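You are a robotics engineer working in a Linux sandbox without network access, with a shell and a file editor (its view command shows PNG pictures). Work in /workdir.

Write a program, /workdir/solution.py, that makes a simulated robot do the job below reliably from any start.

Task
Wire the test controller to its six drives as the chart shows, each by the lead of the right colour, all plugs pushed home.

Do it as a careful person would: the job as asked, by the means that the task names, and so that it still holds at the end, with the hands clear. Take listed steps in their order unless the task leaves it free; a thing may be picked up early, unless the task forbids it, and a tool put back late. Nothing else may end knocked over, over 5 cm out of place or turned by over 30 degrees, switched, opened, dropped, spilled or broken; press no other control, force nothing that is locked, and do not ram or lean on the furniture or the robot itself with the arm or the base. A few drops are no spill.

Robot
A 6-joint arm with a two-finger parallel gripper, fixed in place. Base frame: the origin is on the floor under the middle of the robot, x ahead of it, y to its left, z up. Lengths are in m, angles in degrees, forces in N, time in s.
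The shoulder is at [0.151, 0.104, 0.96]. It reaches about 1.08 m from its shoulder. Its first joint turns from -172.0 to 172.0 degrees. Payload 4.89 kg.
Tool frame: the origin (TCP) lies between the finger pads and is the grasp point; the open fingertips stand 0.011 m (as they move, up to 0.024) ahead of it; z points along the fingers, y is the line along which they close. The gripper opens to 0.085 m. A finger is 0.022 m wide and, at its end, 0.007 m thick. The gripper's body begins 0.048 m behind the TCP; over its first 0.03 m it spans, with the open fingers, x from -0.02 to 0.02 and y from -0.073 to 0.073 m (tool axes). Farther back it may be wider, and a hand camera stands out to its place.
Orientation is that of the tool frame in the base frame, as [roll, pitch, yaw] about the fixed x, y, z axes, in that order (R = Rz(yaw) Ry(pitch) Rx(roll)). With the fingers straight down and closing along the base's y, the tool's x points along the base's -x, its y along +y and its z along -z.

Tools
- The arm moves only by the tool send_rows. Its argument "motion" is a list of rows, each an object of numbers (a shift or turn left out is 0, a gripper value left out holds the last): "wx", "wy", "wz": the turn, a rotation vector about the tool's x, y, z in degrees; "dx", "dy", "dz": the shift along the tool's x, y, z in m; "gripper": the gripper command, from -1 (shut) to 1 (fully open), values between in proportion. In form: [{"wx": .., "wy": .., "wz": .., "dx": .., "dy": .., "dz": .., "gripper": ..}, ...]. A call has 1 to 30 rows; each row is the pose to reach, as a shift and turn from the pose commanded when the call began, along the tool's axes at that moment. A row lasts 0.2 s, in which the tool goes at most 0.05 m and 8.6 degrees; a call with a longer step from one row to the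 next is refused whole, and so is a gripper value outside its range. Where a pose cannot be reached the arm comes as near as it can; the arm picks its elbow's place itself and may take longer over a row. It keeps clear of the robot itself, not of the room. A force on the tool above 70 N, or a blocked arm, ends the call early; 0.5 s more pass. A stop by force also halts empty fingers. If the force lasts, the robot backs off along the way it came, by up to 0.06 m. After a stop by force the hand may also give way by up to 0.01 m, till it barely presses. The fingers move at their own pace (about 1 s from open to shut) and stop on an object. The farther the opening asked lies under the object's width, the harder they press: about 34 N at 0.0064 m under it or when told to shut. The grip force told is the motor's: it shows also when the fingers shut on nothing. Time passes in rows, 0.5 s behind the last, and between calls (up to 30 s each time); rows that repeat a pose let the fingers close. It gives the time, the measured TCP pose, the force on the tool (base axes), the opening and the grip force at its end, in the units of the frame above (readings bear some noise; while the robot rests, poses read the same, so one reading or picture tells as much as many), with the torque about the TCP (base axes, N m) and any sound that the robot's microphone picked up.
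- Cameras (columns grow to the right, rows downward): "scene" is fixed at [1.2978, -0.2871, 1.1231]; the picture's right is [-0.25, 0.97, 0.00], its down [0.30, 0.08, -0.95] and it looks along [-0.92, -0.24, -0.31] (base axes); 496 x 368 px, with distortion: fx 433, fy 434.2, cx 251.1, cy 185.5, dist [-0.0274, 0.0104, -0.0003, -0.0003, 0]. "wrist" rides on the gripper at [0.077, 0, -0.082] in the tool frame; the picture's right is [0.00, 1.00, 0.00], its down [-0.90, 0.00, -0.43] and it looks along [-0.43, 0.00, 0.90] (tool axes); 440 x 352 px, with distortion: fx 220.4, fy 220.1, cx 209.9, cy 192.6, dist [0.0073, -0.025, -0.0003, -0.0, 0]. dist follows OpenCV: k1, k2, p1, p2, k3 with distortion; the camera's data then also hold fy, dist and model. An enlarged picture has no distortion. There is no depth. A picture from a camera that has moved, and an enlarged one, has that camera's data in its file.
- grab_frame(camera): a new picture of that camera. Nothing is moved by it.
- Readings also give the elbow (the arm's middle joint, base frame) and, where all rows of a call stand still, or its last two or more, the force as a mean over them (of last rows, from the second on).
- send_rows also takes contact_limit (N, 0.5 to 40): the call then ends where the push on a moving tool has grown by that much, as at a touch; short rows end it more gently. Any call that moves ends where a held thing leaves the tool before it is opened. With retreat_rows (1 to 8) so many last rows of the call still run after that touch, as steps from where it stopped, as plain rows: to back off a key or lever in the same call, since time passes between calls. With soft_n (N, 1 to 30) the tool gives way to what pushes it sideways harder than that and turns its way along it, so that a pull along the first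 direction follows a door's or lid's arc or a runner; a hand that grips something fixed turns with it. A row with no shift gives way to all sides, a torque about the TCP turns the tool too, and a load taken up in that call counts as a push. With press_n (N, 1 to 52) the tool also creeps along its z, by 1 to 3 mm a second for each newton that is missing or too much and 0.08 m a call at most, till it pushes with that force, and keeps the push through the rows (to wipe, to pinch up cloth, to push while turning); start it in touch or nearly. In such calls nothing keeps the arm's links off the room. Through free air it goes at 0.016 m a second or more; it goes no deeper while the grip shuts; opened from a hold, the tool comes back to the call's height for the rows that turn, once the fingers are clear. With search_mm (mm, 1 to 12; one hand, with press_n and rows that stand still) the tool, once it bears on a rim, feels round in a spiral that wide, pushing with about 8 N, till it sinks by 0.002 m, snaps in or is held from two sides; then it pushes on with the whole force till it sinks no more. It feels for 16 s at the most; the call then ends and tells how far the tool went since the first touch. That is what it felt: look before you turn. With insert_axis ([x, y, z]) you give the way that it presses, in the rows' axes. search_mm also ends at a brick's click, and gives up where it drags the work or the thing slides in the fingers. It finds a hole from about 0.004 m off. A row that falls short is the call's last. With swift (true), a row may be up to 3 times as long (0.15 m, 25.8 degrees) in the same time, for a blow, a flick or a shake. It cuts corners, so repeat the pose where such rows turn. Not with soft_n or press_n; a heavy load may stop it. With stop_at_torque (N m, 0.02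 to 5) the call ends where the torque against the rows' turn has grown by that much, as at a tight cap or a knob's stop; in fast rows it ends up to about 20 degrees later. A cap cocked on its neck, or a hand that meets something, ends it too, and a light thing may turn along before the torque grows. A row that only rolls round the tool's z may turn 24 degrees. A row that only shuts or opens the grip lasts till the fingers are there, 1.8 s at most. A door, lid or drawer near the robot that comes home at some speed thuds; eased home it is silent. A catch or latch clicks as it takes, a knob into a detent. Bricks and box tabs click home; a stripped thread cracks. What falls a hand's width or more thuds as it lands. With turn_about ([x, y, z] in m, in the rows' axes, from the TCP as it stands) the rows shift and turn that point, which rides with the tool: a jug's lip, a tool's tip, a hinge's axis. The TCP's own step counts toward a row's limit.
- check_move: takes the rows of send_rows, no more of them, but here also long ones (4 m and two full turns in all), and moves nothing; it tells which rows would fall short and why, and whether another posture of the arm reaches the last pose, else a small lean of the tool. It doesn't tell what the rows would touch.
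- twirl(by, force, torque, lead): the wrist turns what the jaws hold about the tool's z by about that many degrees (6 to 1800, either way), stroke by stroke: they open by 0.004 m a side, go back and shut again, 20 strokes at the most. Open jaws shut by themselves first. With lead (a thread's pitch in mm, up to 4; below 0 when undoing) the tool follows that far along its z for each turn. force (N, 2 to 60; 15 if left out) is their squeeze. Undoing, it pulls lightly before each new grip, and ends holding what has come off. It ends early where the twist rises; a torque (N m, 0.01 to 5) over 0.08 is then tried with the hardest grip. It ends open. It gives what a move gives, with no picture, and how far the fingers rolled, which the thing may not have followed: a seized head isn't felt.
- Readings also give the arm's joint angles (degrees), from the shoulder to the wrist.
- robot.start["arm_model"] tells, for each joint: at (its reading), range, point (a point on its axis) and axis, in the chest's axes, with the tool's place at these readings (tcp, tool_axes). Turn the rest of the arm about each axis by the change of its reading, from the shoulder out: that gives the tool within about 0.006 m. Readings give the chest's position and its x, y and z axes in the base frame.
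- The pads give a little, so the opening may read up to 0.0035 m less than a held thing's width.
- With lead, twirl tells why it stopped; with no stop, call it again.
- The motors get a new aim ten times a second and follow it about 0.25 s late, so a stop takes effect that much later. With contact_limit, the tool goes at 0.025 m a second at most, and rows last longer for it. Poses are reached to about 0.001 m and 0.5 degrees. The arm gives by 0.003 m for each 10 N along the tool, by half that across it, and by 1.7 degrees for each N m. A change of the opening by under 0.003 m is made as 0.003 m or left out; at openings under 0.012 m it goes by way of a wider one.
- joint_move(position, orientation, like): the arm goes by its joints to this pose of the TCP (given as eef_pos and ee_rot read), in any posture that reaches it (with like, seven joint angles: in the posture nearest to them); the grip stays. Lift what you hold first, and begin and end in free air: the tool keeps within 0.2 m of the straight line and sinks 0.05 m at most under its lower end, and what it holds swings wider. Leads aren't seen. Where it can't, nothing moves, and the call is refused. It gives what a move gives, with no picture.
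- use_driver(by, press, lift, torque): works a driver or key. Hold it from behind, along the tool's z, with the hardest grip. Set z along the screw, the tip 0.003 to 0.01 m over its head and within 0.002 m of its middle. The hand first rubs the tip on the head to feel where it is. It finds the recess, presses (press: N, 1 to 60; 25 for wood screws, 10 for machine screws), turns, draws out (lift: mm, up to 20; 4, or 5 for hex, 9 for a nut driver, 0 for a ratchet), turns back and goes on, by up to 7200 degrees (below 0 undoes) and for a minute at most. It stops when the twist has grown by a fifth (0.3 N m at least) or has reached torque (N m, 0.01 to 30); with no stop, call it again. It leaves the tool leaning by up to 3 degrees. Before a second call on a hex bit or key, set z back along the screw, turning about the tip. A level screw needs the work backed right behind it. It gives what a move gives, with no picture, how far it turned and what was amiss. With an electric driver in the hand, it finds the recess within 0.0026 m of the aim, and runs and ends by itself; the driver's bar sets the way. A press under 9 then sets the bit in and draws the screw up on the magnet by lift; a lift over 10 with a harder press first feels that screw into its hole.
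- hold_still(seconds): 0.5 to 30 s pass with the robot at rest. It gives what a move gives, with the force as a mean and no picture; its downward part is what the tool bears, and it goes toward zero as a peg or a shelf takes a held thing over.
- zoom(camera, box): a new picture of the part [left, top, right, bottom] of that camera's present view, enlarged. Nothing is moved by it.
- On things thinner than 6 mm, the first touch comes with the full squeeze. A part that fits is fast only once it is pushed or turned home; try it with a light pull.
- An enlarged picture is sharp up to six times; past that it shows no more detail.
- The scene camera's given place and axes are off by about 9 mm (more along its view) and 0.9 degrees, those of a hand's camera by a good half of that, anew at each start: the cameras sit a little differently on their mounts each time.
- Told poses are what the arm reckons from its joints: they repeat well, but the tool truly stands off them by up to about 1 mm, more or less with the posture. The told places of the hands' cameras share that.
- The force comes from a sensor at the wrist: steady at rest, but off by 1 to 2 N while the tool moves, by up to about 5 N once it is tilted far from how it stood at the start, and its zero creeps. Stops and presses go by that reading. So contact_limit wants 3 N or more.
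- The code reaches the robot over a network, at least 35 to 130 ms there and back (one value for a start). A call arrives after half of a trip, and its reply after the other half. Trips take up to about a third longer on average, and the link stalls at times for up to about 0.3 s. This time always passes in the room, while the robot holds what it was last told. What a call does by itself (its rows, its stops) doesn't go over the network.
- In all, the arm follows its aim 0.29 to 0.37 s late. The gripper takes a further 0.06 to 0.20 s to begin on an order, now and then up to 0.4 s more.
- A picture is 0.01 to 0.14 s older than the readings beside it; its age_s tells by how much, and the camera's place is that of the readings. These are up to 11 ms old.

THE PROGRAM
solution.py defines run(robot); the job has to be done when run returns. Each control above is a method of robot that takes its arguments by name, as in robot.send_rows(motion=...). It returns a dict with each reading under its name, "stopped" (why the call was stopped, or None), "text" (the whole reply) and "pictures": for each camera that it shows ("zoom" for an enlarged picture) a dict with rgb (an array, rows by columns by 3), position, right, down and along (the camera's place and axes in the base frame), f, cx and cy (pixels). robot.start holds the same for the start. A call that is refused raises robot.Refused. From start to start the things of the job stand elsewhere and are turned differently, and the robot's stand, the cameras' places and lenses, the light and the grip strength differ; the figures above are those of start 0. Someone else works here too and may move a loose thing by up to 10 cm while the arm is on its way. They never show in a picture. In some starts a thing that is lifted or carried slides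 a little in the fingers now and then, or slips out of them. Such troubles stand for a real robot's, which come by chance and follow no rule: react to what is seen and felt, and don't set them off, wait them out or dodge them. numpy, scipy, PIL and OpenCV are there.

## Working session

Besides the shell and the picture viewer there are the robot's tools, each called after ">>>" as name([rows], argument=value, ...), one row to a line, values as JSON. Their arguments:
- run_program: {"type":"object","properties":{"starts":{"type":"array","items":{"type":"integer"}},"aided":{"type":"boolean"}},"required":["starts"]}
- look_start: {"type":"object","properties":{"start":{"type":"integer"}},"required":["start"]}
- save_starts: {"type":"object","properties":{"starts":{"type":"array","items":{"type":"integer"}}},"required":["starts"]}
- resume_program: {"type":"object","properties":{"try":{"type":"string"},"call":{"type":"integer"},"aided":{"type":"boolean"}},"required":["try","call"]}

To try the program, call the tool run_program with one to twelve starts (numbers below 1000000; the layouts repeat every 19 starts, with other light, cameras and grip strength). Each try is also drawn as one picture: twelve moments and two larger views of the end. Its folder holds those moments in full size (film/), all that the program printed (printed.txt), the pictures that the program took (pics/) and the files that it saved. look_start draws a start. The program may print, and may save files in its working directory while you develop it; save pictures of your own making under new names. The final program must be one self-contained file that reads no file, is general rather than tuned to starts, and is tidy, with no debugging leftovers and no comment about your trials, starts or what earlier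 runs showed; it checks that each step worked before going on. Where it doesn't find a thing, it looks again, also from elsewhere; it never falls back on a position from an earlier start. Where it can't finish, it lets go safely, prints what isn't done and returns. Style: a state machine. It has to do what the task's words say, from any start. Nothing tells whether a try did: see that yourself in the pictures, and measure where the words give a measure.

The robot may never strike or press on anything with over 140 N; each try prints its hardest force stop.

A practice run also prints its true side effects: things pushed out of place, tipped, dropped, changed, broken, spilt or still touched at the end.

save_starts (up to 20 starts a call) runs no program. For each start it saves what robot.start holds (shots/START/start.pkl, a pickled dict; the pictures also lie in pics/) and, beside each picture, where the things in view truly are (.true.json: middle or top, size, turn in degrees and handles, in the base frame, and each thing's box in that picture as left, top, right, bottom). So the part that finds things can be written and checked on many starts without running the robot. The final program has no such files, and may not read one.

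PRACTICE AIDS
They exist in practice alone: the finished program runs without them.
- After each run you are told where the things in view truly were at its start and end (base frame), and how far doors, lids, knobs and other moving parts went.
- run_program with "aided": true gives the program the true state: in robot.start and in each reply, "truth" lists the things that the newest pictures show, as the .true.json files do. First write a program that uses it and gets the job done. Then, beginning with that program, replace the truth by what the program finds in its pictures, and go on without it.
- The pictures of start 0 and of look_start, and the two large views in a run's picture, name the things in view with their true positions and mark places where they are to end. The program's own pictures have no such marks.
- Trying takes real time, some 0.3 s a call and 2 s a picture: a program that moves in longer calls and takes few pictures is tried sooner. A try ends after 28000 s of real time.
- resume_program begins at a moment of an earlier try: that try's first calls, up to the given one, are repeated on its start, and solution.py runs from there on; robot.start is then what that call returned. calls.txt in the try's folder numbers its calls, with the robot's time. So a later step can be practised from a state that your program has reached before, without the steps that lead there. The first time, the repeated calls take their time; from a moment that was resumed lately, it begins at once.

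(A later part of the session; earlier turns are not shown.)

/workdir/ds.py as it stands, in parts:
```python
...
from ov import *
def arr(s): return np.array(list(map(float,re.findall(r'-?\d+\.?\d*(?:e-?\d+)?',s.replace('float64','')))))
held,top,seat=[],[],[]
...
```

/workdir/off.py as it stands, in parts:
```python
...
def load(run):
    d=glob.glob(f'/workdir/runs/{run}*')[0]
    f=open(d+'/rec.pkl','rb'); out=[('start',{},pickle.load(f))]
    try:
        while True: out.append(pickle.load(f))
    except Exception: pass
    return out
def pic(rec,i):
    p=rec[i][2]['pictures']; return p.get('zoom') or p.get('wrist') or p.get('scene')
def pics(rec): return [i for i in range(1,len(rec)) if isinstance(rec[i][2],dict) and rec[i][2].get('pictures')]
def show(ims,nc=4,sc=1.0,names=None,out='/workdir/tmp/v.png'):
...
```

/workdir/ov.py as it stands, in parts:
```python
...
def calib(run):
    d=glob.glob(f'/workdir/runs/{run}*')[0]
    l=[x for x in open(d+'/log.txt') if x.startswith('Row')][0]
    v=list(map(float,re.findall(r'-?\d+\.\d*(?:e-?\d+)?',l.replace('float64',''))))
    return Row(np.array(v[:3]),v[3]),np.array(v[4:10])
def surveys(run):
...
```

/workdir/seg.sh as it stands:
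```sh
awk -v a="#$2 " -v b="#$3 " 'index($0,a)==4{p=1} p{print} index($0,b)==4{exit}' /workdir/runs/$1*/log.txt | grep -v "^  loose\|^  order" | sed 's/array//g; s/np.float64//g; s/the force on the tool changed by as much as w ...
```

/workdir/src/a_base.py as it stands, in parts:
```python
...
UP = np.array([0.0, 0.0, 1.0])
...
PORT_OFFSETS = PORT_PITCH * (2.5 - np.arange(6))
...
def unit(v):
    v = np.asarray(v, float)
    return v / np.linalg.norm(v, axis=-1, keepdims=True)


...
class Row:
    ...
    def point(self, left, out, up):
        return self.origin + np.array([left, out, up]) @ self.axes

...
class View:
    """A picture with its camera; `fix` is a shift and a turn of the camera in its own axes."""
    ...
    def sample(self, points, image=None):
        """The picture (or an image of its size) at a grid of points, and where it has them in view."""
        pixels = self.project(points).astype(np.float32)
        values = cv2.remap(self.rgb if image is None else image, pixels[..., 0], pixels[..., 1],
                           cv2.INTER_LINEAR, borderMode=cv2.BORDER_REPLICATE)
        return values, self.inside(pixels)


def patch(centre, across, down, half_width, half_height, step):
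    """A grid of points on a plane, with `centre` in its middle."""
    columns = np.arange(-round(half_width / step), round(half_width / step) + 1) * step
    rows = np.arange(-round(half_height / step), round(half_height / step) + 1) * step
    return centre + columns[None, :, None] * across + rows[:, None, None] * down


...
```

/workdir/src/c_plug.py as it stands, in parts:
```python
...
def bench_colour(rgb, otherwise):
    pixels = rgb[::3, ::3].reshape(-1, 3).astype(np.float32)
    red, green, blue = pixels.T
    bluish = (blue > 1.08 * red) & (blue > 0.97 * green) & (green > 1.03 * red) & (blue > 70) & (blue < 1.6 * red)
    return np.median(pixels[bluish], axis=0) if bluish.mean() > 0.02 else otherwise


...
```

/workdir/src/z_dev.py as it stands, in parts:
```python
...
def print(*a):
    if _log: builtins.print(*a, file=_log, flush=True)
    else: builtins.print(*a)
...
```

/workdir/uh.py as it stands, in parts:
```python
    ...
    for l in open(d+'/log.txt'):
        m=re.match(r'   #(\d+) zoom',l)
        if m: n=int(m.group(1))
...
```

View /workdir/tmp/v.png

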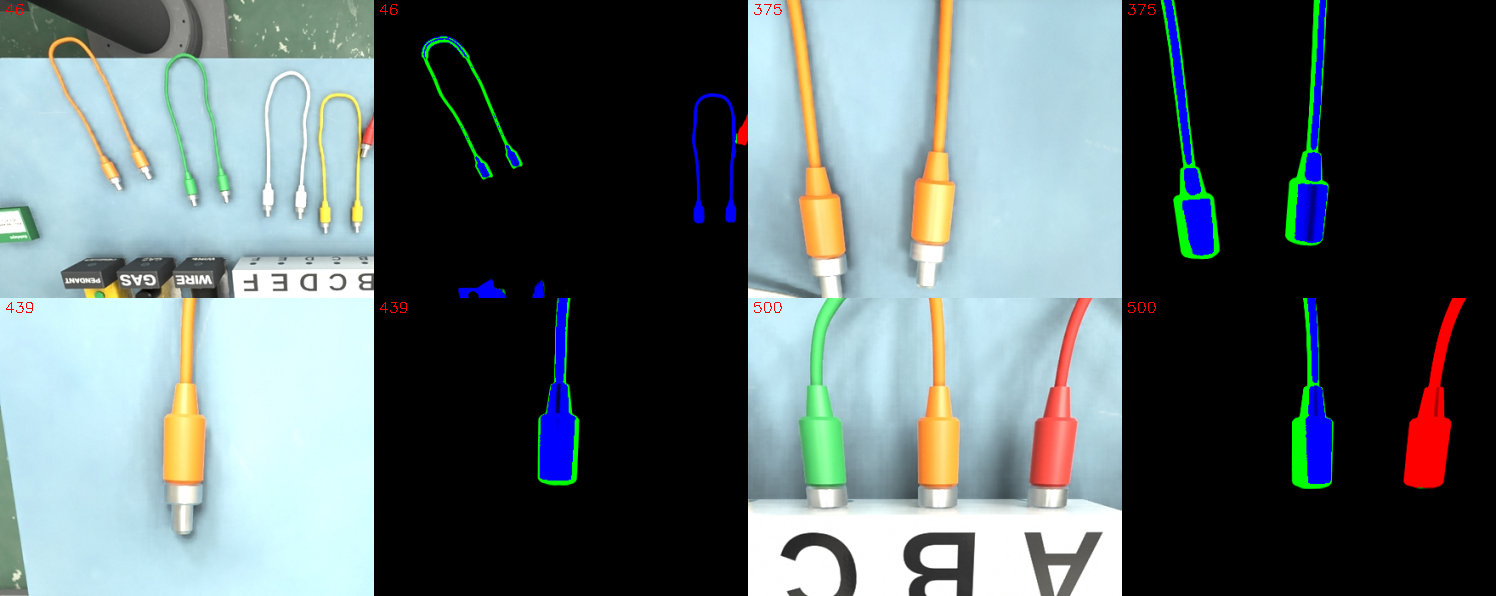

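```bash
cd /workdir && cat > hue.py <<'EOF'
from ov import *
LEFT=dict(zip(("red","orange","green","purple","yellow","white"),zip(PORT_OFFSETS,(0.37,-0.2,0.285,-0.285,0.2,-0.37))))
data=[]
for d in sorted(glob.glob('runs/01[5-9]*')+glob.glob('runs/02*')):
    run=d[5:]
    try: r=load(run); row,fix=calib(run); S=surveys(run)
    except Exception as e: continue
    bench=bench_colour(pic(r,S[0][0])['rgb'],None)
    n=0; seen=set(); B=[]
    for l in open(d+'/log.txt'):
        m=re.match(r'   #(\d+) zoom',l)
        if m: n=int(m.group(1))
        if l.startswith('state'): state=l.split()[1]
        if l.startswith('  chose'): colour=l.split()[1]
        if l.startswith('  plug') and state=='inspect' and n<450:
            a=np.array(list(map(float,re.findall(r'-?\d+\.?\d*(?:e-?\d+)?',l))))
            if a[6]<0.75: continue
            v=View(pic(r,n),fix); c=row.point(*a[:3]); ax=a[3:6]
            pts=patch(c+0.004*UP,ax,unit(np.cross(UP,ax)),0.009,0.006,0.001)
            b=bench_colour(v.rgb,bench); B.append(b)
            data.append((run,n,colour,v.sample(pts)[0].reshape(-1,3),b))
    print(run,bench,np.max(B,0),np.min(B,0))
pickle.dump(data,open('tmp/hue.pkl','wb'))
EOF
python3 hue.py | awk '{printf "%s | ", $0; if (NR%2==0) print ""}'; python3 - <<'EOF'
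from off import *
data=pickle.load(open('tmp/hue.pkl','rb'))
im=np.full((600,1300,3),255,np.uint8)
col={'red':(255,0,0),'orange':(255,120,0),'yellow':(150,150,0)}
for run,n,c,px,b in data:
    if c not in col: continue
    rel=np.float32(px/b)[None]; h,s,v=cv2.cvtColor(rel,cv2.COLOR_RGB2HSV)[0].T; h=(h+25)%360-25
    for hh,p,ss,rl in list(zip(h,px,s,rel[0]))[::3]:
        if ss>0.4:
            cv2.circle(im,(int(p[0]*2.4),int(550-hh*8)),1,col[c],-1)
            if p[0]>245: cv2.circle(im,(int(650+rl[1]*400),int(550-hh*8)),1,col[c],-1)
for h in range(0,61,10): cv2.line(im,(0,550-h*8),(1300,550-h*8),(0,0,0),1); cv2.putText(im,str(h),(0,548-h*8),0,0.4,(0,0,0))
for x in (0.5,0.75,1,1.25): cv2.line(im,(int(650+400*x),0),(int(650+400*x),600),(0,0,0),1)
show([im],1,1)
EOF
```

```text
015_start200 [131. 156. 169.] [137. 162. 177.] [ 97. 117. 129.] | 015_start201 [119. 146. 158.] [132. 160. 175.] [101. 126. 137.] | 
015_start202 [106. 130. 139.] [ 95. 116. 125.] [ 95. 116. 125.] | 015_start203 [156. 178. 186.] [148. 170. 178.] [108. 127. 134.] | 
015_start204 [118. 144. 151.] [119. 147. 154.] [ 93. 113. 120.] | 015_start205 [120. 138. 143.] [133. 152. 158.] [102. 120. 126.] | 
015_start206 [140. 166. 181.] [144. 173. 189.] [114. 138. 151.] | 015_start207 [136. 154. 157.] [128. 146. 148.] [110. 127. 131.] | 
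018_start305 [119. 149. 171.] [117. 149. 171.] [ 96. 123. 142.] | 018_start308 [145. 169. 186.] [145. 170. 187.] [108. 128. 141.] | 
018_start309 [110. 133. 140.] [117. 141. 149.] [ 89. 107. 114.] | 018_start310 [138. 169. 180.] [139. 172. 182.] [112. 142. 151.] | 
018_start312 [179. 209. 221.] [177. 208. 221.] [131. 156. 165.] | 018_start314 [163. 194. 204.] [159. 189. 198.] [129. 156. 165.] | 
018_start316 [135. 164. 188.] [137. 168. 193.] [108. 135. 155.] | 018_start321 [160. 189. 198.] [151. 179. 188.] [ 98. 117. 125.] | 
019_start399 [134. 164. 178.] [140. 171. 186.] [104. 129. 142.] | 019_start401 [137. 162. 176.] [141. 167. 181.] [108. 128. 140.] | 
019_start402 [140. 168. 188.] [154. 187. 209.] [107. 132. 148.] | 019_start403 [167. 193. 200.] [176. 203. 211.] [137. 157. 164.] | 
019_start408 [131. 157. 170.] [137. 164. 178.] [ 96. 119. 130.] | 019_start410 [175. 203. 208.] [172. 200. 205.] [121. 144. 148.] | 
019_start412 [129. 157. 169.] [125. 154. 166.] [ 90. 113. 122.] | 019_start416 [130. 158. 169.] [140. 169. 180.] [101. 126. 135.] | 
020_start496 [169. 195. 212.] [175. 204. 222.] [137. 161. 175.] | 020_start501 [194. 232. 244.] [186. 222. 234.] [152. 188. 200.] | 
020_start502 [143. 171. 190.] [146. 176. 196.] [108. 132. 149.] | 020_start505 [124. 147. 162.] [120. 145. 160.] [ 96. 116. 129.] | 
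020_start506 [126. 146. 150.] [125. 146. 149.] [ 97. 113. 117.] | 020_start508 [127. 153. 165.] [122. 149. 161.] [ 98. 121. 131.] | 
020_start509 [127. 147. 155.] [119. 138. 146.] [ 92. 107. 115.] | 020_start510 [152. 179. 201.] [153. 181. 202.] [117. 142. 161.] | 
020_start511 [125. 157. 166.] [130. 163. 173.] [ 86. 110. 118.] | 020_start512 [127. 152. 157.] [121. 147. 152.] [ 99. 121. 125.] | 
```

View /workdir/tmp/v.png

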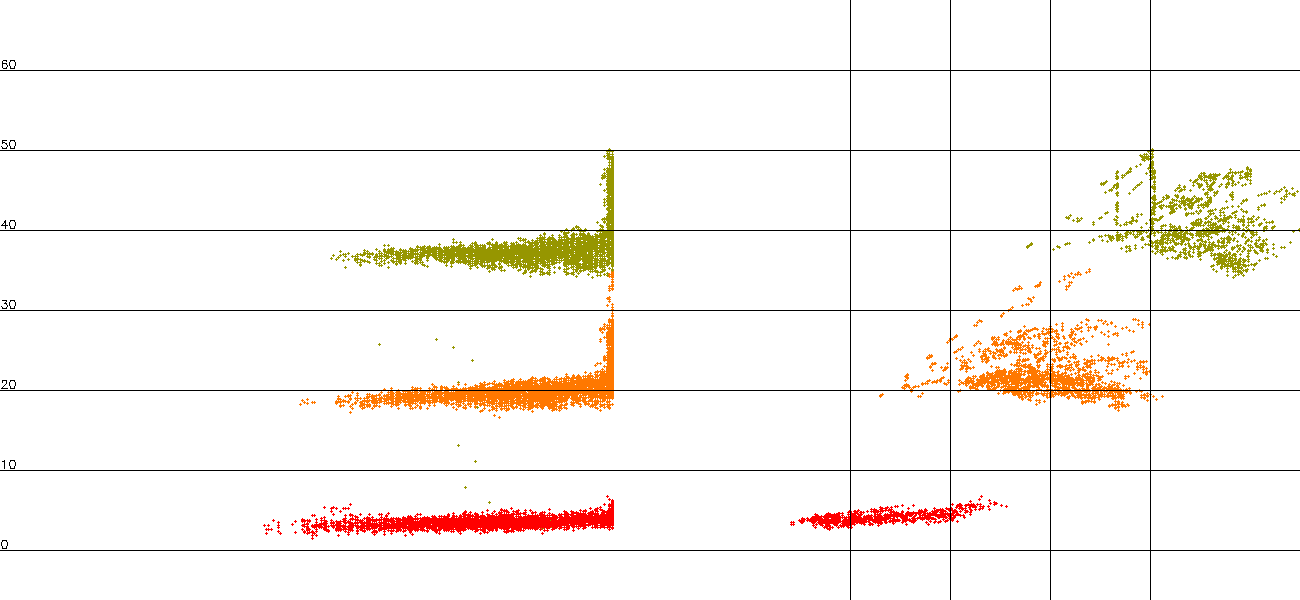

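```bash
cd /workdir && cat src/b_text.py; bash seg.sh 020_start501 1 30 140 | head -36; python3 - <<'EOF'
from ov import *
r=load('020_start501'); ids=[i for i in pics(r) if i<44]
print(ids)
show([pic(r,i)['rgb'] for i in ids],5,0.68,ids)
EOF
```

```text
# ------------------------------------------------------------- the chart and the drives' names

CHART_HUES = {"red": 0, "orange": 25, "yellow": 50, "green": 130, "purple": 275}


def word_shape(light):
    """Light lettering on a dark ground, cut out and scaled so that like words have a high dot product."""
    ground, peak = np.percentile(light, [30, 98])
    ink = np.clip((light - ground) / max(peak - ground, 1), 0, 1)
    labels, _ = ndimage.label(ink > 0.5)
    rim = np.r_[labels[0], labels[-1], labels[:, 0], labels[:, -1]]
    letters = (labels > 0) & ~np.isin(labels, rim) & (np.bincount(labels.ravel())[labels] > 10)
    if not letters.any():
        return np.zeros(16 * 80)
    left, top, width, height = cv2.boundingRect(np.uint8(letters))
    word = cv2.resize(np.float32(ink[top:top + height, left:left + width]), (80, 16), interpolation=cv2.INTER_AREA)
    word = cv2.GaussianBlur(word, (0, 0), 1.2)
    return unit((word - word.mean()).ravel() + 1e-9)


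def find_drives(view, row, side):
    """The sockets on one side of the controller, each with the name that is printed under it."""
    guesses, _ = socket_peaks(view, row.point(side * 0.3, 0, PORT_HEIGHT), row, 0.145, 0.004)
    places = [place for place in (find_socket(view, guess, row, 0.003) for guess in guesses) if place is not None]
    drives = []
    for place in sorted(places, key=lambda place: -place @ row.left):
        left = row.local(place)[0]
        name, _ = view.sample(patch(row.point(left, 0, 0.0148), -row.left, -UP, 0.029, 0.0085, 0.0003))
        drives.append((row.point(left, 0, PORT_HEIGHT), word_shape(grey(name))))
    return drives


def chart_labels(rgb):
    """The corners of the chart's six dark labels, from the top down, or None."""
    brightest = cv2.GaussianBlur(rgb.max(axis=2), (0, 0), 0.7).astype(np.float32)
    paper = cv2.dilate(cv2.medianBlur(np.uint8(brightest), 7), disc(20))
    for share in (0.5, 0.42, 0.58, 0.35):
        dark = ndimage.binary_fill_holes(brightest < share * paper)
        solid = cv2.morphologyEx(np.uint8(dark), cv2.MORPH_OPEN, np.ones((9, 9), np.uint8))
        boxes = []
        for contour in cv2.findContours(solid, cv2.RETR_LIST, cv2.CHAIN_APPROX_NONE)[0]:
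            points = contour[:, 0].astype(np.float32)
            corners = points[[(points @ way).argmax() for way in ((-1, -1), (1, -1), (1, 1), (-1, 1))]]
            width, height = np.linalg.norm(corners[1] - corners[0]), np.linalg.norm(corners[3] - corners[0])
            if height > 8 and 2.2 < width / height < 6 and cv2.contourArea(corners) > 0.85 * cv2.contourArea(contour):
                boxes.append(corners)
        for box in boxes:
            width = np.linalg.norm(box[1] - box[0])
            column = sorted((other for other in boxes if np.all(np.abs(other - box)[:, 0] < 0.5 * width)),
                            key=lambda other: other[0, 1])
            steps = np.diff([other[:, 1].mean() for other in column])
            if len(column) == 6 and steps.max() < 1.5 * steps.min():
                return column
    return None


def read_chart(view):
    """For ports A to F: the colour of the chart's line and the name at its end; None if it can't be read."""
    rgb = np.ascontiguousarray(view.rgb[::-1, ::-1])
    labels = chart_labels(rgb)
    if labels is None:
        return None
    names, misfits = [], []
    for corners in labels:
        flatten = cv2.getPerspectiveTransform(corners, np.float32([(160, 0), (320, 0), (320, 48), (160, 48)]))
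        line = cv2.warpPerspective(rgb, flatten, (320, 48), borderMode=cv2.BORDER_REPLICATE)
        names.append(word_shape(grey(line[2:-2, 162:-2])))
        paper = np.percentile(line[:, 60:150].reshape(-1, 3), 85, axis=0)
        tints = np.float32(np.median(line[12:36, 90:150], axis=1) / paper)
        hues, saturations, _ = cv2.cvtColor(tints[None], cv2.COLOR_RGB2HSV)[0].T
        vivid = np.argsort(saturations)[-4]
        misfits.append([abs(wrap(hues[vivid] - CHART_HUES[colour])) / 25 + 10 * max(0.3 - saturations[vivid], 0)
                        if colour in CHART_HUES else 4 * saturations[vivid] for colour in COLOURS])
    lines, colours = linear_sum_assignment(misfits)
    if np.array(misfits)[lines, colours].max() > 1.3:
        return None
    return [COLOURS[index] for index in colours], names


def match_names(chart_names, drive_names):
    """For each of the chart's names, the drive that bears it; None if they don't match clearly."""
    likeness = np.array(chart_names) @ np.array(drive_names).T
    lines, drives = linear_sum_assignment(-likeness)
    clear = (likeness.argmax(axis=1) == drives) & (likeness[lines, drives] > 0.5)
    return drives if clear.sum() >= len(lines) - 1 else None
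   #1 t=3.1 send n=12  p=[0.4992, 0.2393, 1.2195] r=[-180.0, 0.0, -151.3] F=[-0.2, 0.3, 0.4] gap=0.0851  
   #2 grab_frame
   #3 t=5.4 send n=7  p=[0.5585, 0.0333, 1.2208] r=[179.8, 0.0, -176.3] F=[-0.2, 0.5, 0.6] gap=0.0851  
   #4 grab_frame
   #5 t=8.8 send n=13  p=[0.3568, 0.4036, 1.2189] r=[180.0, -0.2, -126.5] F=[0.2, -0.2, 0.5] gap=0.0851  
   #6 grab_frame
   #7 t=11.4 send n=9  p=[0.4501, 0.3555, 0.9216] r=[-179.7, 15.2, -170.5] F=[0.9, -0.2, 0.8] gap=0.0851  
   #8 grab_frame
   #9 t=16.5 send n=21  p=[0.5082, -0.2223, 1.2182] r=[179.5, -0.1, 153.7] F=[0.1, 0.7, 0.5] gap=0.0851  
   #10 grab_frame
   #11 t=22.3 send n=25  p=[0.115, 0.4975, 1.2181] r=[179.8, -0.1, -96.3] F=[-0.3, -0.3, 0.0] gap=0.0851  
   #12 grab_frame
   #13 t=29.2 send n=30  p=[0.4289, -0.3163, 1.2241] r=[-179.9, 0.2, 139.3] F=[0.4, 0.4, 0.5] gap=0.0851  
   #14 t=31.1 send n=6  p=[0.3008, -0.4387, 1.2199] r=[179.9, 0.3, 118.9] F=[0.0, 0.1, 0.2] gap=0.0851  
   #15 grab_frame
   #16 t=34.2 send n=11  p=[0.5048, -0.3026, 0.921] r=[179.6, 15.0, -179.2] F=[0.7, 0.0, 0.6] gap=0.0851  
   #17 grab_frame
   #18 t=41.0 send n=30  p=[0.1768, 0.4753, 1.2186] r=[-179.9, -0.4, -103.7] F=[0.0, -0.2, 0.2] gap=0.0851  
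   #19 t=43.9 send n=11  p=[-0.1799, 0.438, 1.2216] r=[180.0, 0.0, -61.4] F=[-0.3, 0.6, -0.2] gap=0.0851  
   #20 grab_frame
   #21 t=48.0 send n=16  p=[-0.6806, 0.5137, 0.9213] r=[-179.5, 14.9, 0.6] F=[-0.9, -0.4, 1.3] gap=0.0851  
   #22 grab_frame
find_controller: the controller isn't found
state recover
state find_controller
   #23 t=54.8 send n=30  p=[0.3474, 0.3936, 1.2203] r=[179.9, -0.3, -126.4] F=[-0.1, 0.0, 0.3] gap=0.0851  
   #24 t=56.4 send n=4  p=[0.4392, 0.3261, 1.2207] r=[-179.8, 0.2, -139.3] F=[0.1, -0.3, 0.4] gap=0.0851  
   #25 grab_frame
   #26 t=58.6 send n=7  p=[0.5418, 0.1357, 1.2202] r=[179.9, 0.2, -164.3] F=[-0.7, -0.1, 0.6] gap=0.0851  
   #27 grab_frame
   #28 t=62.0 send n=13  p=[0.2657, 0.456, 1.2193] r=[179.9, -0.2, -114.3] F=[0.2, 0.2, -0.1] gap=0.0851  
   #29 grab_frame
   #30 t=65.1 send n=11  p=[0.4347, 0.5081, 0.9217] r=[-179.8, 15.2, -178.9] F=[1.3, 0.2, 1.0] gap=0.0851  
[2, 4, 6, 8, 10, 12, 15, 17, 20, 22, 25, 27, 29, 31, 33, 35, 37, 39, 41, 43]
```

View /workdir/tmp/v.png

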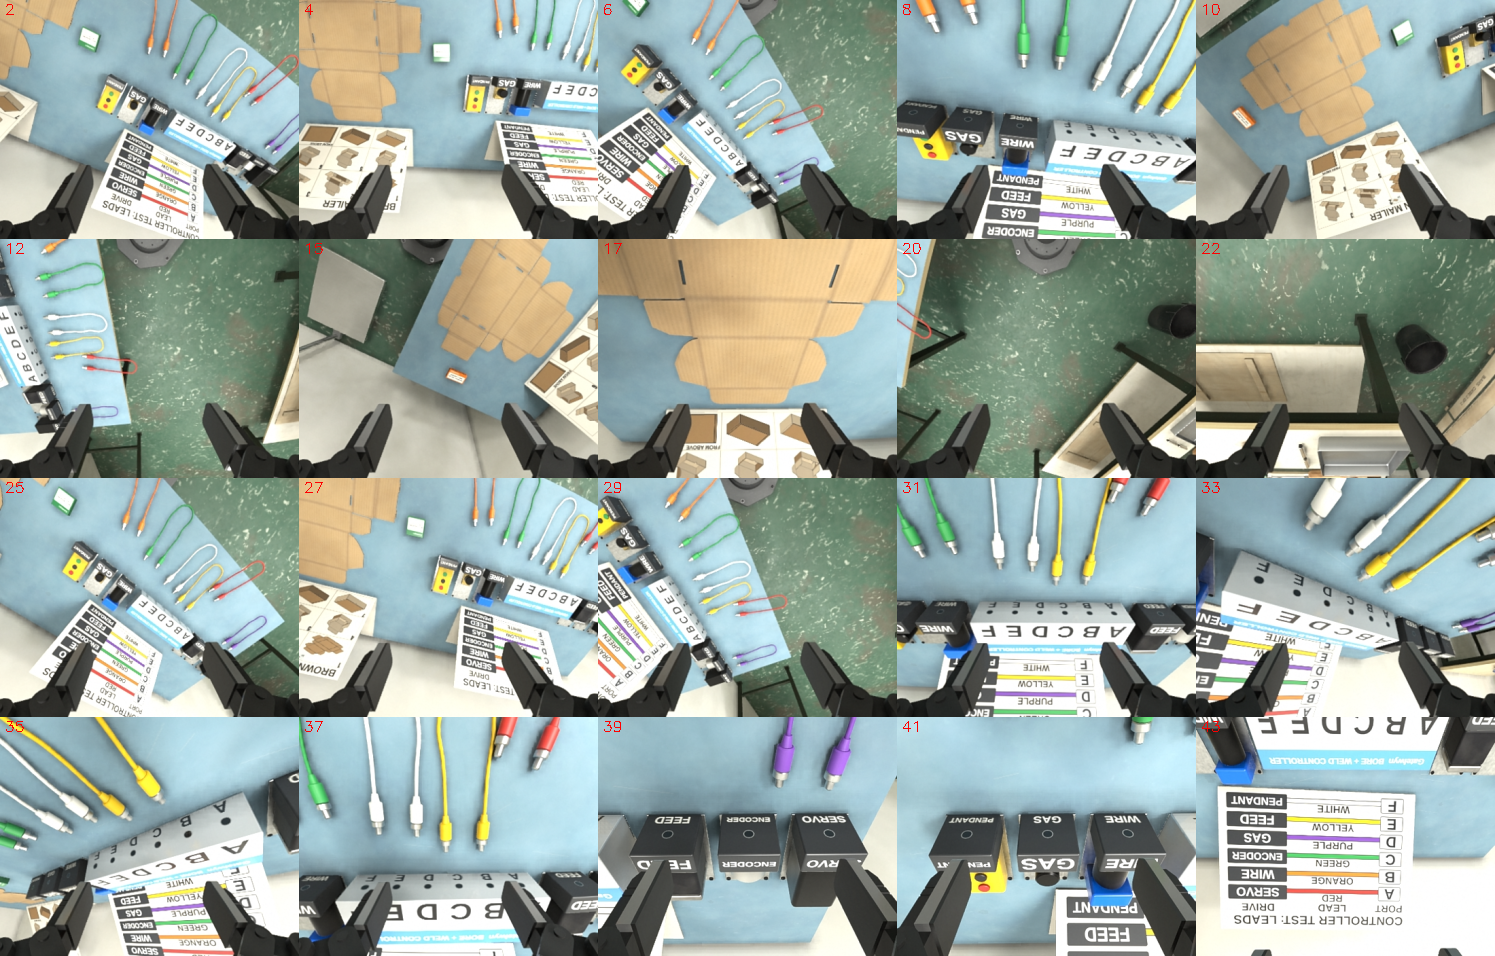

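```bash
cd /workdir; wc -l src/*.py; cat src/a_base.py
```

```text
   347 src/a_base.py
   119 src/b_row.py
    87 src/b_text.py
   275 src/c_plug.py
   271 src/d_bench.py
   140 src/e_plan.py
   724 src/f_job.py
    43 src/t_collect.py
    38 src/z_dev.py
  2044 total
"""Wire the test controller to its six drives as the chart shows.

The hand camera finds the controller, is calibrated on its ports, and reads the chart and the
drives' names. Then, plug by plug, a state machine surveys the bench, picks a free plug, measures
it in the fingers, lines it up with its socket and pushes it home. At the end each plug is looked
at closely, and any that stands out is plugged in again.
"""
from collections import Counter
from dataclasses import dataclass
from itertools import permutations, product

import cv2
import numpy as np
from scipy import ndimage
from scipy.optimize import least_squares, linear_sum_assignment
from scipy.spatial.transform import Rotation
from scipy.stats import theilslopes

UP = np.array([0.0, 0.0, 1.0])

# The equipment, in metres.
USUAL_BENCH_HEIGHT = 0.74   # only aims the first looks; the height is then measured
BOX_HEIGHT = 0.07
PORT_HEIGHT = 0.036
PORT_PITCH = 0.045
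PORT_OFFSETS = PORT_PITCH * (2.5 - np.arange(6))
HOLE_RADIUS = 0.0049
RIM_RADIUS = 0.0058

# The robot.
MAST_ANGLE = -107.5         # of the first joint; beyond it the arm meets the robot's own mast
FULL_OPENING = 0.085
FINGER_TIP = 0.0235         # how far the nearly shut fingertips stand ahead of the TCP
FINGER_HALF_WIDTH = 0.011
FINGER_THICKNESS = 0.007


# ---------------------------------------------------------------------------------- geometry

def unit(v):
    v = np.asarray(v, float)
    return v / np.linalg.norm(v, axis=-1, keepdims=True)


def wrap(degrees):
    return (degrees + 180.0) % 360.0 - 180.0


def turn(rotvec):
    return Rotation.from_rotvec(rotvec).as_matrix()


def level(heading):
    """The horizontal unit vector of a heading in degrees."""
    return np.array([np.cos(np.radians(heading)), np.sin(np.radians(heading)), 0.0])


def heading_of(v):
    return float(np.degrees(np.arctan2(v[1], v[0])))


def hand_axes(heading, pitch=0.0, roll=0.0):
    """Tool axes with the camera facing `heading`; pitch swings the fingers ahead, roll to the left."""
    ahead = level(heading)
    upright = np.column_stack([-ahead, np.cross(UP, ahead), -UP])
    return upright @ turn([-np.radians(roll), 0, 0]) @ turn([0, -np.radians(pitch), 0])


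def split_axes(axes):
    """Tool axes as a heading and the rotation vector that leans the upright hand."""
    hinge = np.cross(-UP, axes[:, 2])
    size = np.linalg.norm(hinge)
    lean = hinge / size * np.arctan2(size, -axes[2, 2]) if size > 1e-9 else np.zeros(3)
    return heading_of(-(turn(-lean) @ axes)[:, 0]), lean


@dataclass
class Row:
    """The plane of the sockets. Its origin is on the bench, under the middle of the ports."""
    origin: np.ndarray
    heading: float

    @property
    def inward(self):
        return level(self.heading)

    @property
    def left(self):
        return level(self.heading + 90.0)

    @property
    def axes(self):
        return np.array([self.left, -self.inward, UP])

    def point(self, left, out, up):
        return self.origin + np.array([left, out, up]) @ self.axes

    def local(self, points):
        """Points as (to the left, out from the sockets, above the bench)."""
        return (np.asarray(points) - self.origin) @ self.axes.T


class View:
    """A picture with its camera; `fix` is a shift and a turn of the camera in its own axes."""

    def __init__(self, picture, fix=np.zeros(6)):
        self.rgb = np.asarray(picture["rgb"])
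        self.told_place = np.array(picture["position"], float)
        told = np.column_stack([picture["right"], picture["down"], picture["along"]])
        self.told_axes = Rotation.from_matrix(told).as_matrix()
        self.focal = np.array([picture["f"], picture.get("fy", picture["f"])])
        self.centre = np.array([picture["cx"], picture["cy"]])
        self.dist = np.array(picture.get("dist", np.zeros(5)), float)
        self.correct(fix)

    def correct(self, fix):
        self.place = self.told_place + self.told_axes @ fix[:3]
        self.axes = self.told_axes @ turn(fix[3:])

    def project(self, points):
        local = (np.asarray(points) - self.place) @ self.axes
        depth = np.maximum(local[..., 2], 1e-3)
        x, y = local[..., 0] / depth, local[..., 1] / depth
        if self.dist.any():
            k1, k2, p1, p2, k3 = self.dist
            r2 = np.minimum(x * x + y * y, 2.0)
            gain = 1 + r2 * (k1 + r2 * (k2 + r2 * k3))
            x, y = (x * gain + 2 * p1 * x * y + p2 * (r2 + 2 * x * x),
                    y * gain + 2 * p2 * x * y + p1 * (r2 + 2 * y * y))
        return np.stack([x, y], -1) * self.focal + self.centre

    def inside(self, pixels, margin=0.0):
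        height, width = self.rgb.shape[:2]
        return np.all((pixels >= margin) & (pixels <= np.array([width, height]) - 1 - margin), axis=-1)

    def rays(self, pixels):
        pixels = np.asarray(pixels, float)
        flat = ((pixels - self.centre) / self.focal).reshape(-1, 1, 2)
        flat = cv2.undistortPoints(flat, np.eye(3), self.dist).reshape(pixels.shape)
        return unit(np.concatenate([flat, np.ones(pixels.shape[:-1] + (1,))], -1) @ self.axes.T)

    def on_plane(self, pixels, point, normal):
        rays = self.rays(pixels)
        return self.place + rays * ((point - self.place) @ normal / (rays @ normal))[..., None]

    def sample(self, points, image=None):
        """The picture (or an image of its size) at a grid of points, and where it has them in view."""
        pixels = self.project(points).astype(np.float32)
        values = cv2.remap(self.rgb if image is None else image, pixels[..., 0], pixels[..., 1],
                           cv2.INTER_LINEAR, borderMode=cv2.BORDER_REPLICATE)
        return values, self.inside(pixels)


def patch(centre, across, down, half_width, half_height, step):
    """A grid of points on a plane, with `centre` in its middle."""
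    columns = np.arange(-round(half_width / step), round(half_width / step) + 1) * step
    rows = np.arange(-round(half_height / step), round(half_height / step) + 1) * step
    return centre + columns[None, :, None] * across + rows[:, None, None] * down


def grey(rgb):
    return cv2.cvtColor(rgb, cv2.COLOR_RGB2GRAY).astype(np.float32)


def disc(radius):
    return cv2.getStructuringElement(cv2.MORPH_ELLIPSE, (2 * radius + 1, 2 * radius + 1))


# --------------------------------------------------------------------------------------- arm

class Trouble(Exception):
    """A step didn't work as it should."""


class Arm:
    """Motion in the base frame, reach, and the hand camera."""

    JOINTS = [0, 1, 3, 4, 5, 6]

    def __init__(self, robot):
        self.robot = robot
        self.sounds = []
        self.fix = np.zeros(6)
        self.note(robot.start)
        model = robot.start["arm_model"]
        chest, chest_axes = np.array(robot.start["chest position"]), np.array(robot.start["chest axes"])
        self.home = np.radians(model["at"])[self.JOINTS]
        self.limits = np.radians(model["range"])[self.JOINTS]
        self.limits[0, 0] = np.radians(MAST_ANGLE)
        self.pivots = chest + np.array(model["point"])[self.JOINTS] @ chest_axes
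        self.hinges = unit(np.array(model["axis"])[self.JOINTS] @ chest_axes)
        self.home_place, self.home_axes = self.place, self.axes
        self.wrist = robot.start["pictures"]["wrist"]
        first = View(self.wrist)
        self.mount_place = (first.told_place - self.place) @ self.axes
        self.mount_axes = self.axes.T @ first.told_axes

    def note(self, reply):
        self.reply = reply
        self.place = np.array(reply["eef_pos"], float)
        self.axes = Rotation.from_euler("xyz", reply["ee_rot"], degrees=True).as_matrix()
        self.joints = np.radians(reply["joint angles"])[self.JOINTS]
        self.force = np.array(reply.get("mean force", reply["ft_force"]), float)
        self.gap = float(reply["finger_gap"])
        self.sounds += [line for line in reply["text"].splitlines() if line.startswith("heard")]

    def heard(self, word):
        return any(word in line for line in self.sounds)

    def solve(self, place, axes):
        """Joint angles for a pose in the arm's present posture, or None if it has none."""
        joints = self.joints.copy()
        swing = np.radians(wrap(self.azimuth(place) - self.azimuth(self.place)))
        joints[0] += swing
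        joints[2] = np.clip(joints[2], 0.9, 2.0)
        joints[5] += swing - np.radians(wrap(split_axes(axes)[0] - split_axes(self.axes)[0]))
        for _ in range(30):
            rotation, shift, pivots, hinges = np.eye(3), np.zeros(3), [], []
            steps = turn(self.hinges * (joints - self.home)[:, None])
            for pivot, hinge, step in zip(self.pivots, self.hinges, steps):
                pivots.append(rotation @ pivot + shift)
                hinges.append(rotation @ hinge)
                rotation = rotation @ step
                shift = pivots[-1] - rotation @ pivot
            tcp = rotation @ self.home_place + shift
            twist = Rotation.from_matrix(axes @ (rotation @ self.home_axes).T).as_rotvec()
            error = np.r_[place - tcp, 0.3 * twist]
            if np.linalg.norm(error) < 5e-4:
                joints[5] = np.radians(wrap(np.degrees(joints[5])))
                return joints
            jacobian = np.vstack([np.cross(hinges, tcp - np.array(pivots)).T, 0.3 * np.array(hinges).T])
            change = np.linalg.solve(jacobian.T @ jacobian + 1e-4 * np.eye(6), jacobian.T @ error)
            joints += change * min(1.0, 0.5 / np.abs(change).max())
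            joints[2] = max(joints[2], 0.1)
        return None

    def reaches(self, place, axes):
        joints = self.solve(place, axes)
        if joints is None:
            return False
        spare = np.radians([2, 2, 14, 2, 2, 1.5])
        return bool(np.all((joints > self.limits[:, 0] + spare) & (joints < self.limits[:, 1] - 0.03)))

    def azimuth(self, place):
        return heading_of(place - self.pivots[0])

    def lean_to_reach(self, place, axes):
        """`axes`, leaned outward or away from the mast no more than it takes to reach `place`."""
        hinges = np.array([level(self.azimuth(place) - 97.0), level(self.azimuth(place) + 173.0)])
        for lean in sorted(product(range(0, 50, 4), range(0, 37, 4)), key=np.linalg.norm):
            leaned = turn(np.radians(lean) @ hinges) @ axes
            if self.reaches(place, leaned):
                return leaned
        return axes

    def rows(self, motion, **options):
        self.note(self.robot.send_rows(motion=motion, **options))
        return self.reply["stopped"]

    def follow(self, poses, opening=None, **options):
        """Go through poses that are one row apart; tells why it stopped early, or None."""
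        poses = list(poses)
        while poses:
            motion = []
            while poses and len(motion) < 30:
                twist = Rotation.from_matrix(self.axes.T @ poses[0][1]).as_rotvec(degrees=True)
                if motion and np.linalg.norm(twist) > 150:
                    break
                shift = (poses.pop(0)[0] - self.place) @ self.axes
                row = dict(zip(("dx", "dy", "dz", "wx", "wy", "wz"), map(float, np.r_[shift, twist])))
                if opening is not None:
                    row["gripper"] = grip_command(opening)
                motion.append(row)
            stopped = self.rows(motion, **options)
            if stopped:
                return stopped
        return None

    def path(self, goals, step):
        """Rows through the goals, turning the hand the way that its last joint allows."""
        place, (heading, lean) = self.place, split_axes(self.axes)
        roll = np.degrees(self.joints[5])
        poses = []
        for goal, axes in goals:
            goal_heading, goal_lean = split_axes(axes)
            joints = self.solve(goal, axes)
            swing = wrap(self.azimuth(goal) - self.azimuth(place))
            spin = wrap(goal_heading - heading)
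            goal_roll = wrap(roll + swing - spin) if joints is None else np.degrees(joints[5])
            spin -= 360.0 * round((goal_roll - (roll + swing - spin)) / 360.0)
            angle = np.hypot(spin, np.degrees(np.linalg.norm(goal_lean - lean)))
            count = int(np.ceil(max(np.linalg.norm(goal - place) / step, angle / 7.0, 1.0)))
            for share in np.arange(1, count + 1) / count:
                poses.append((place + share * (goal - place),
                              turn(lean + share * (goal_lean - lean)) @ hand_axes(heading + share * spin)))
            place, heading, lean, roll = goal, goal_heading, goal_lean, goal_roll
        return poses

    def move(self, *goals, step=0.04, opening=None):
        """Move through (place, axes) goals in free air and check the arrival."""
        for _ in range(2):
            poses = self.path(goals, step)
            stopped = self.follow(poses + poses[-1:], opening)
            miss = np.linalg.norm(self.place - goals[-1][0])
            if not stopped and miss < 0.006:
                return
            if stopped or miss > 0.02:
                break
            goals = goals[-1:]
        raise Trouble(f"a move fell short ({stopped})")

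    def feel(self, goal, limit, step=0.004, axes=None):
        """Move slowly toward `goal`; tells whether something pushed back by `limit` newtons."""
        poses = self.path([(goal, self.axes if axes is None else axes)], step)
        return self.follow(poses, contact_limit=limit) is not None

    def grip(self, opening):
        self.rows([{"gripper": grip_command(opening)}])

    def rest(self, seconds=0.5):
        self.note(self.robot.hold_still(seconds=seconds))

    def camera_pose(self, camera_place, axes):
        """The hand's pose that puts its camera at a place."""
        return camera_place - axes @ self.mount_place, axes

    def look(self, at=None, zoom=1.0):
        """A picture of the hand camera, enlarged round the point `at` if one is given."""
        if at is None:
            return self.take(self.robot.grab_frame(camera="wrist")["pictures"]["wrist"])
        axes = self.axes @ self.mount_axes
        now = dict(self.wrist, position=self.place + self.axes @ self.mount_place,
                   right=axes[:, 0], down=axes[:, 1], along=axes[:, 2])
        full = np.array(self.wrist["rgb"].shape[1::-1], float)
        corner = np.clip(View(now, self.fix).project(at) - full / zoom / 2, 0, full - full / zoom)
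        box = [int(v) for v in np.r_[corner, corner + full / zoom]]
        return self.take(self.robot.zoom(camera="wrist", box=box)["pictures"]["zoom"])

    def take(self, picture):
        view = View(picture, self.fix)
        self.axes = view.told_axes @ self.mount_axes.T
        self.place = view.told_place - self.axes @ self.mount_place
        return view


def grip_command(opening):
    return float(np.clip(2 * opening / FULL_OPENING - 1, -1, 1))
```

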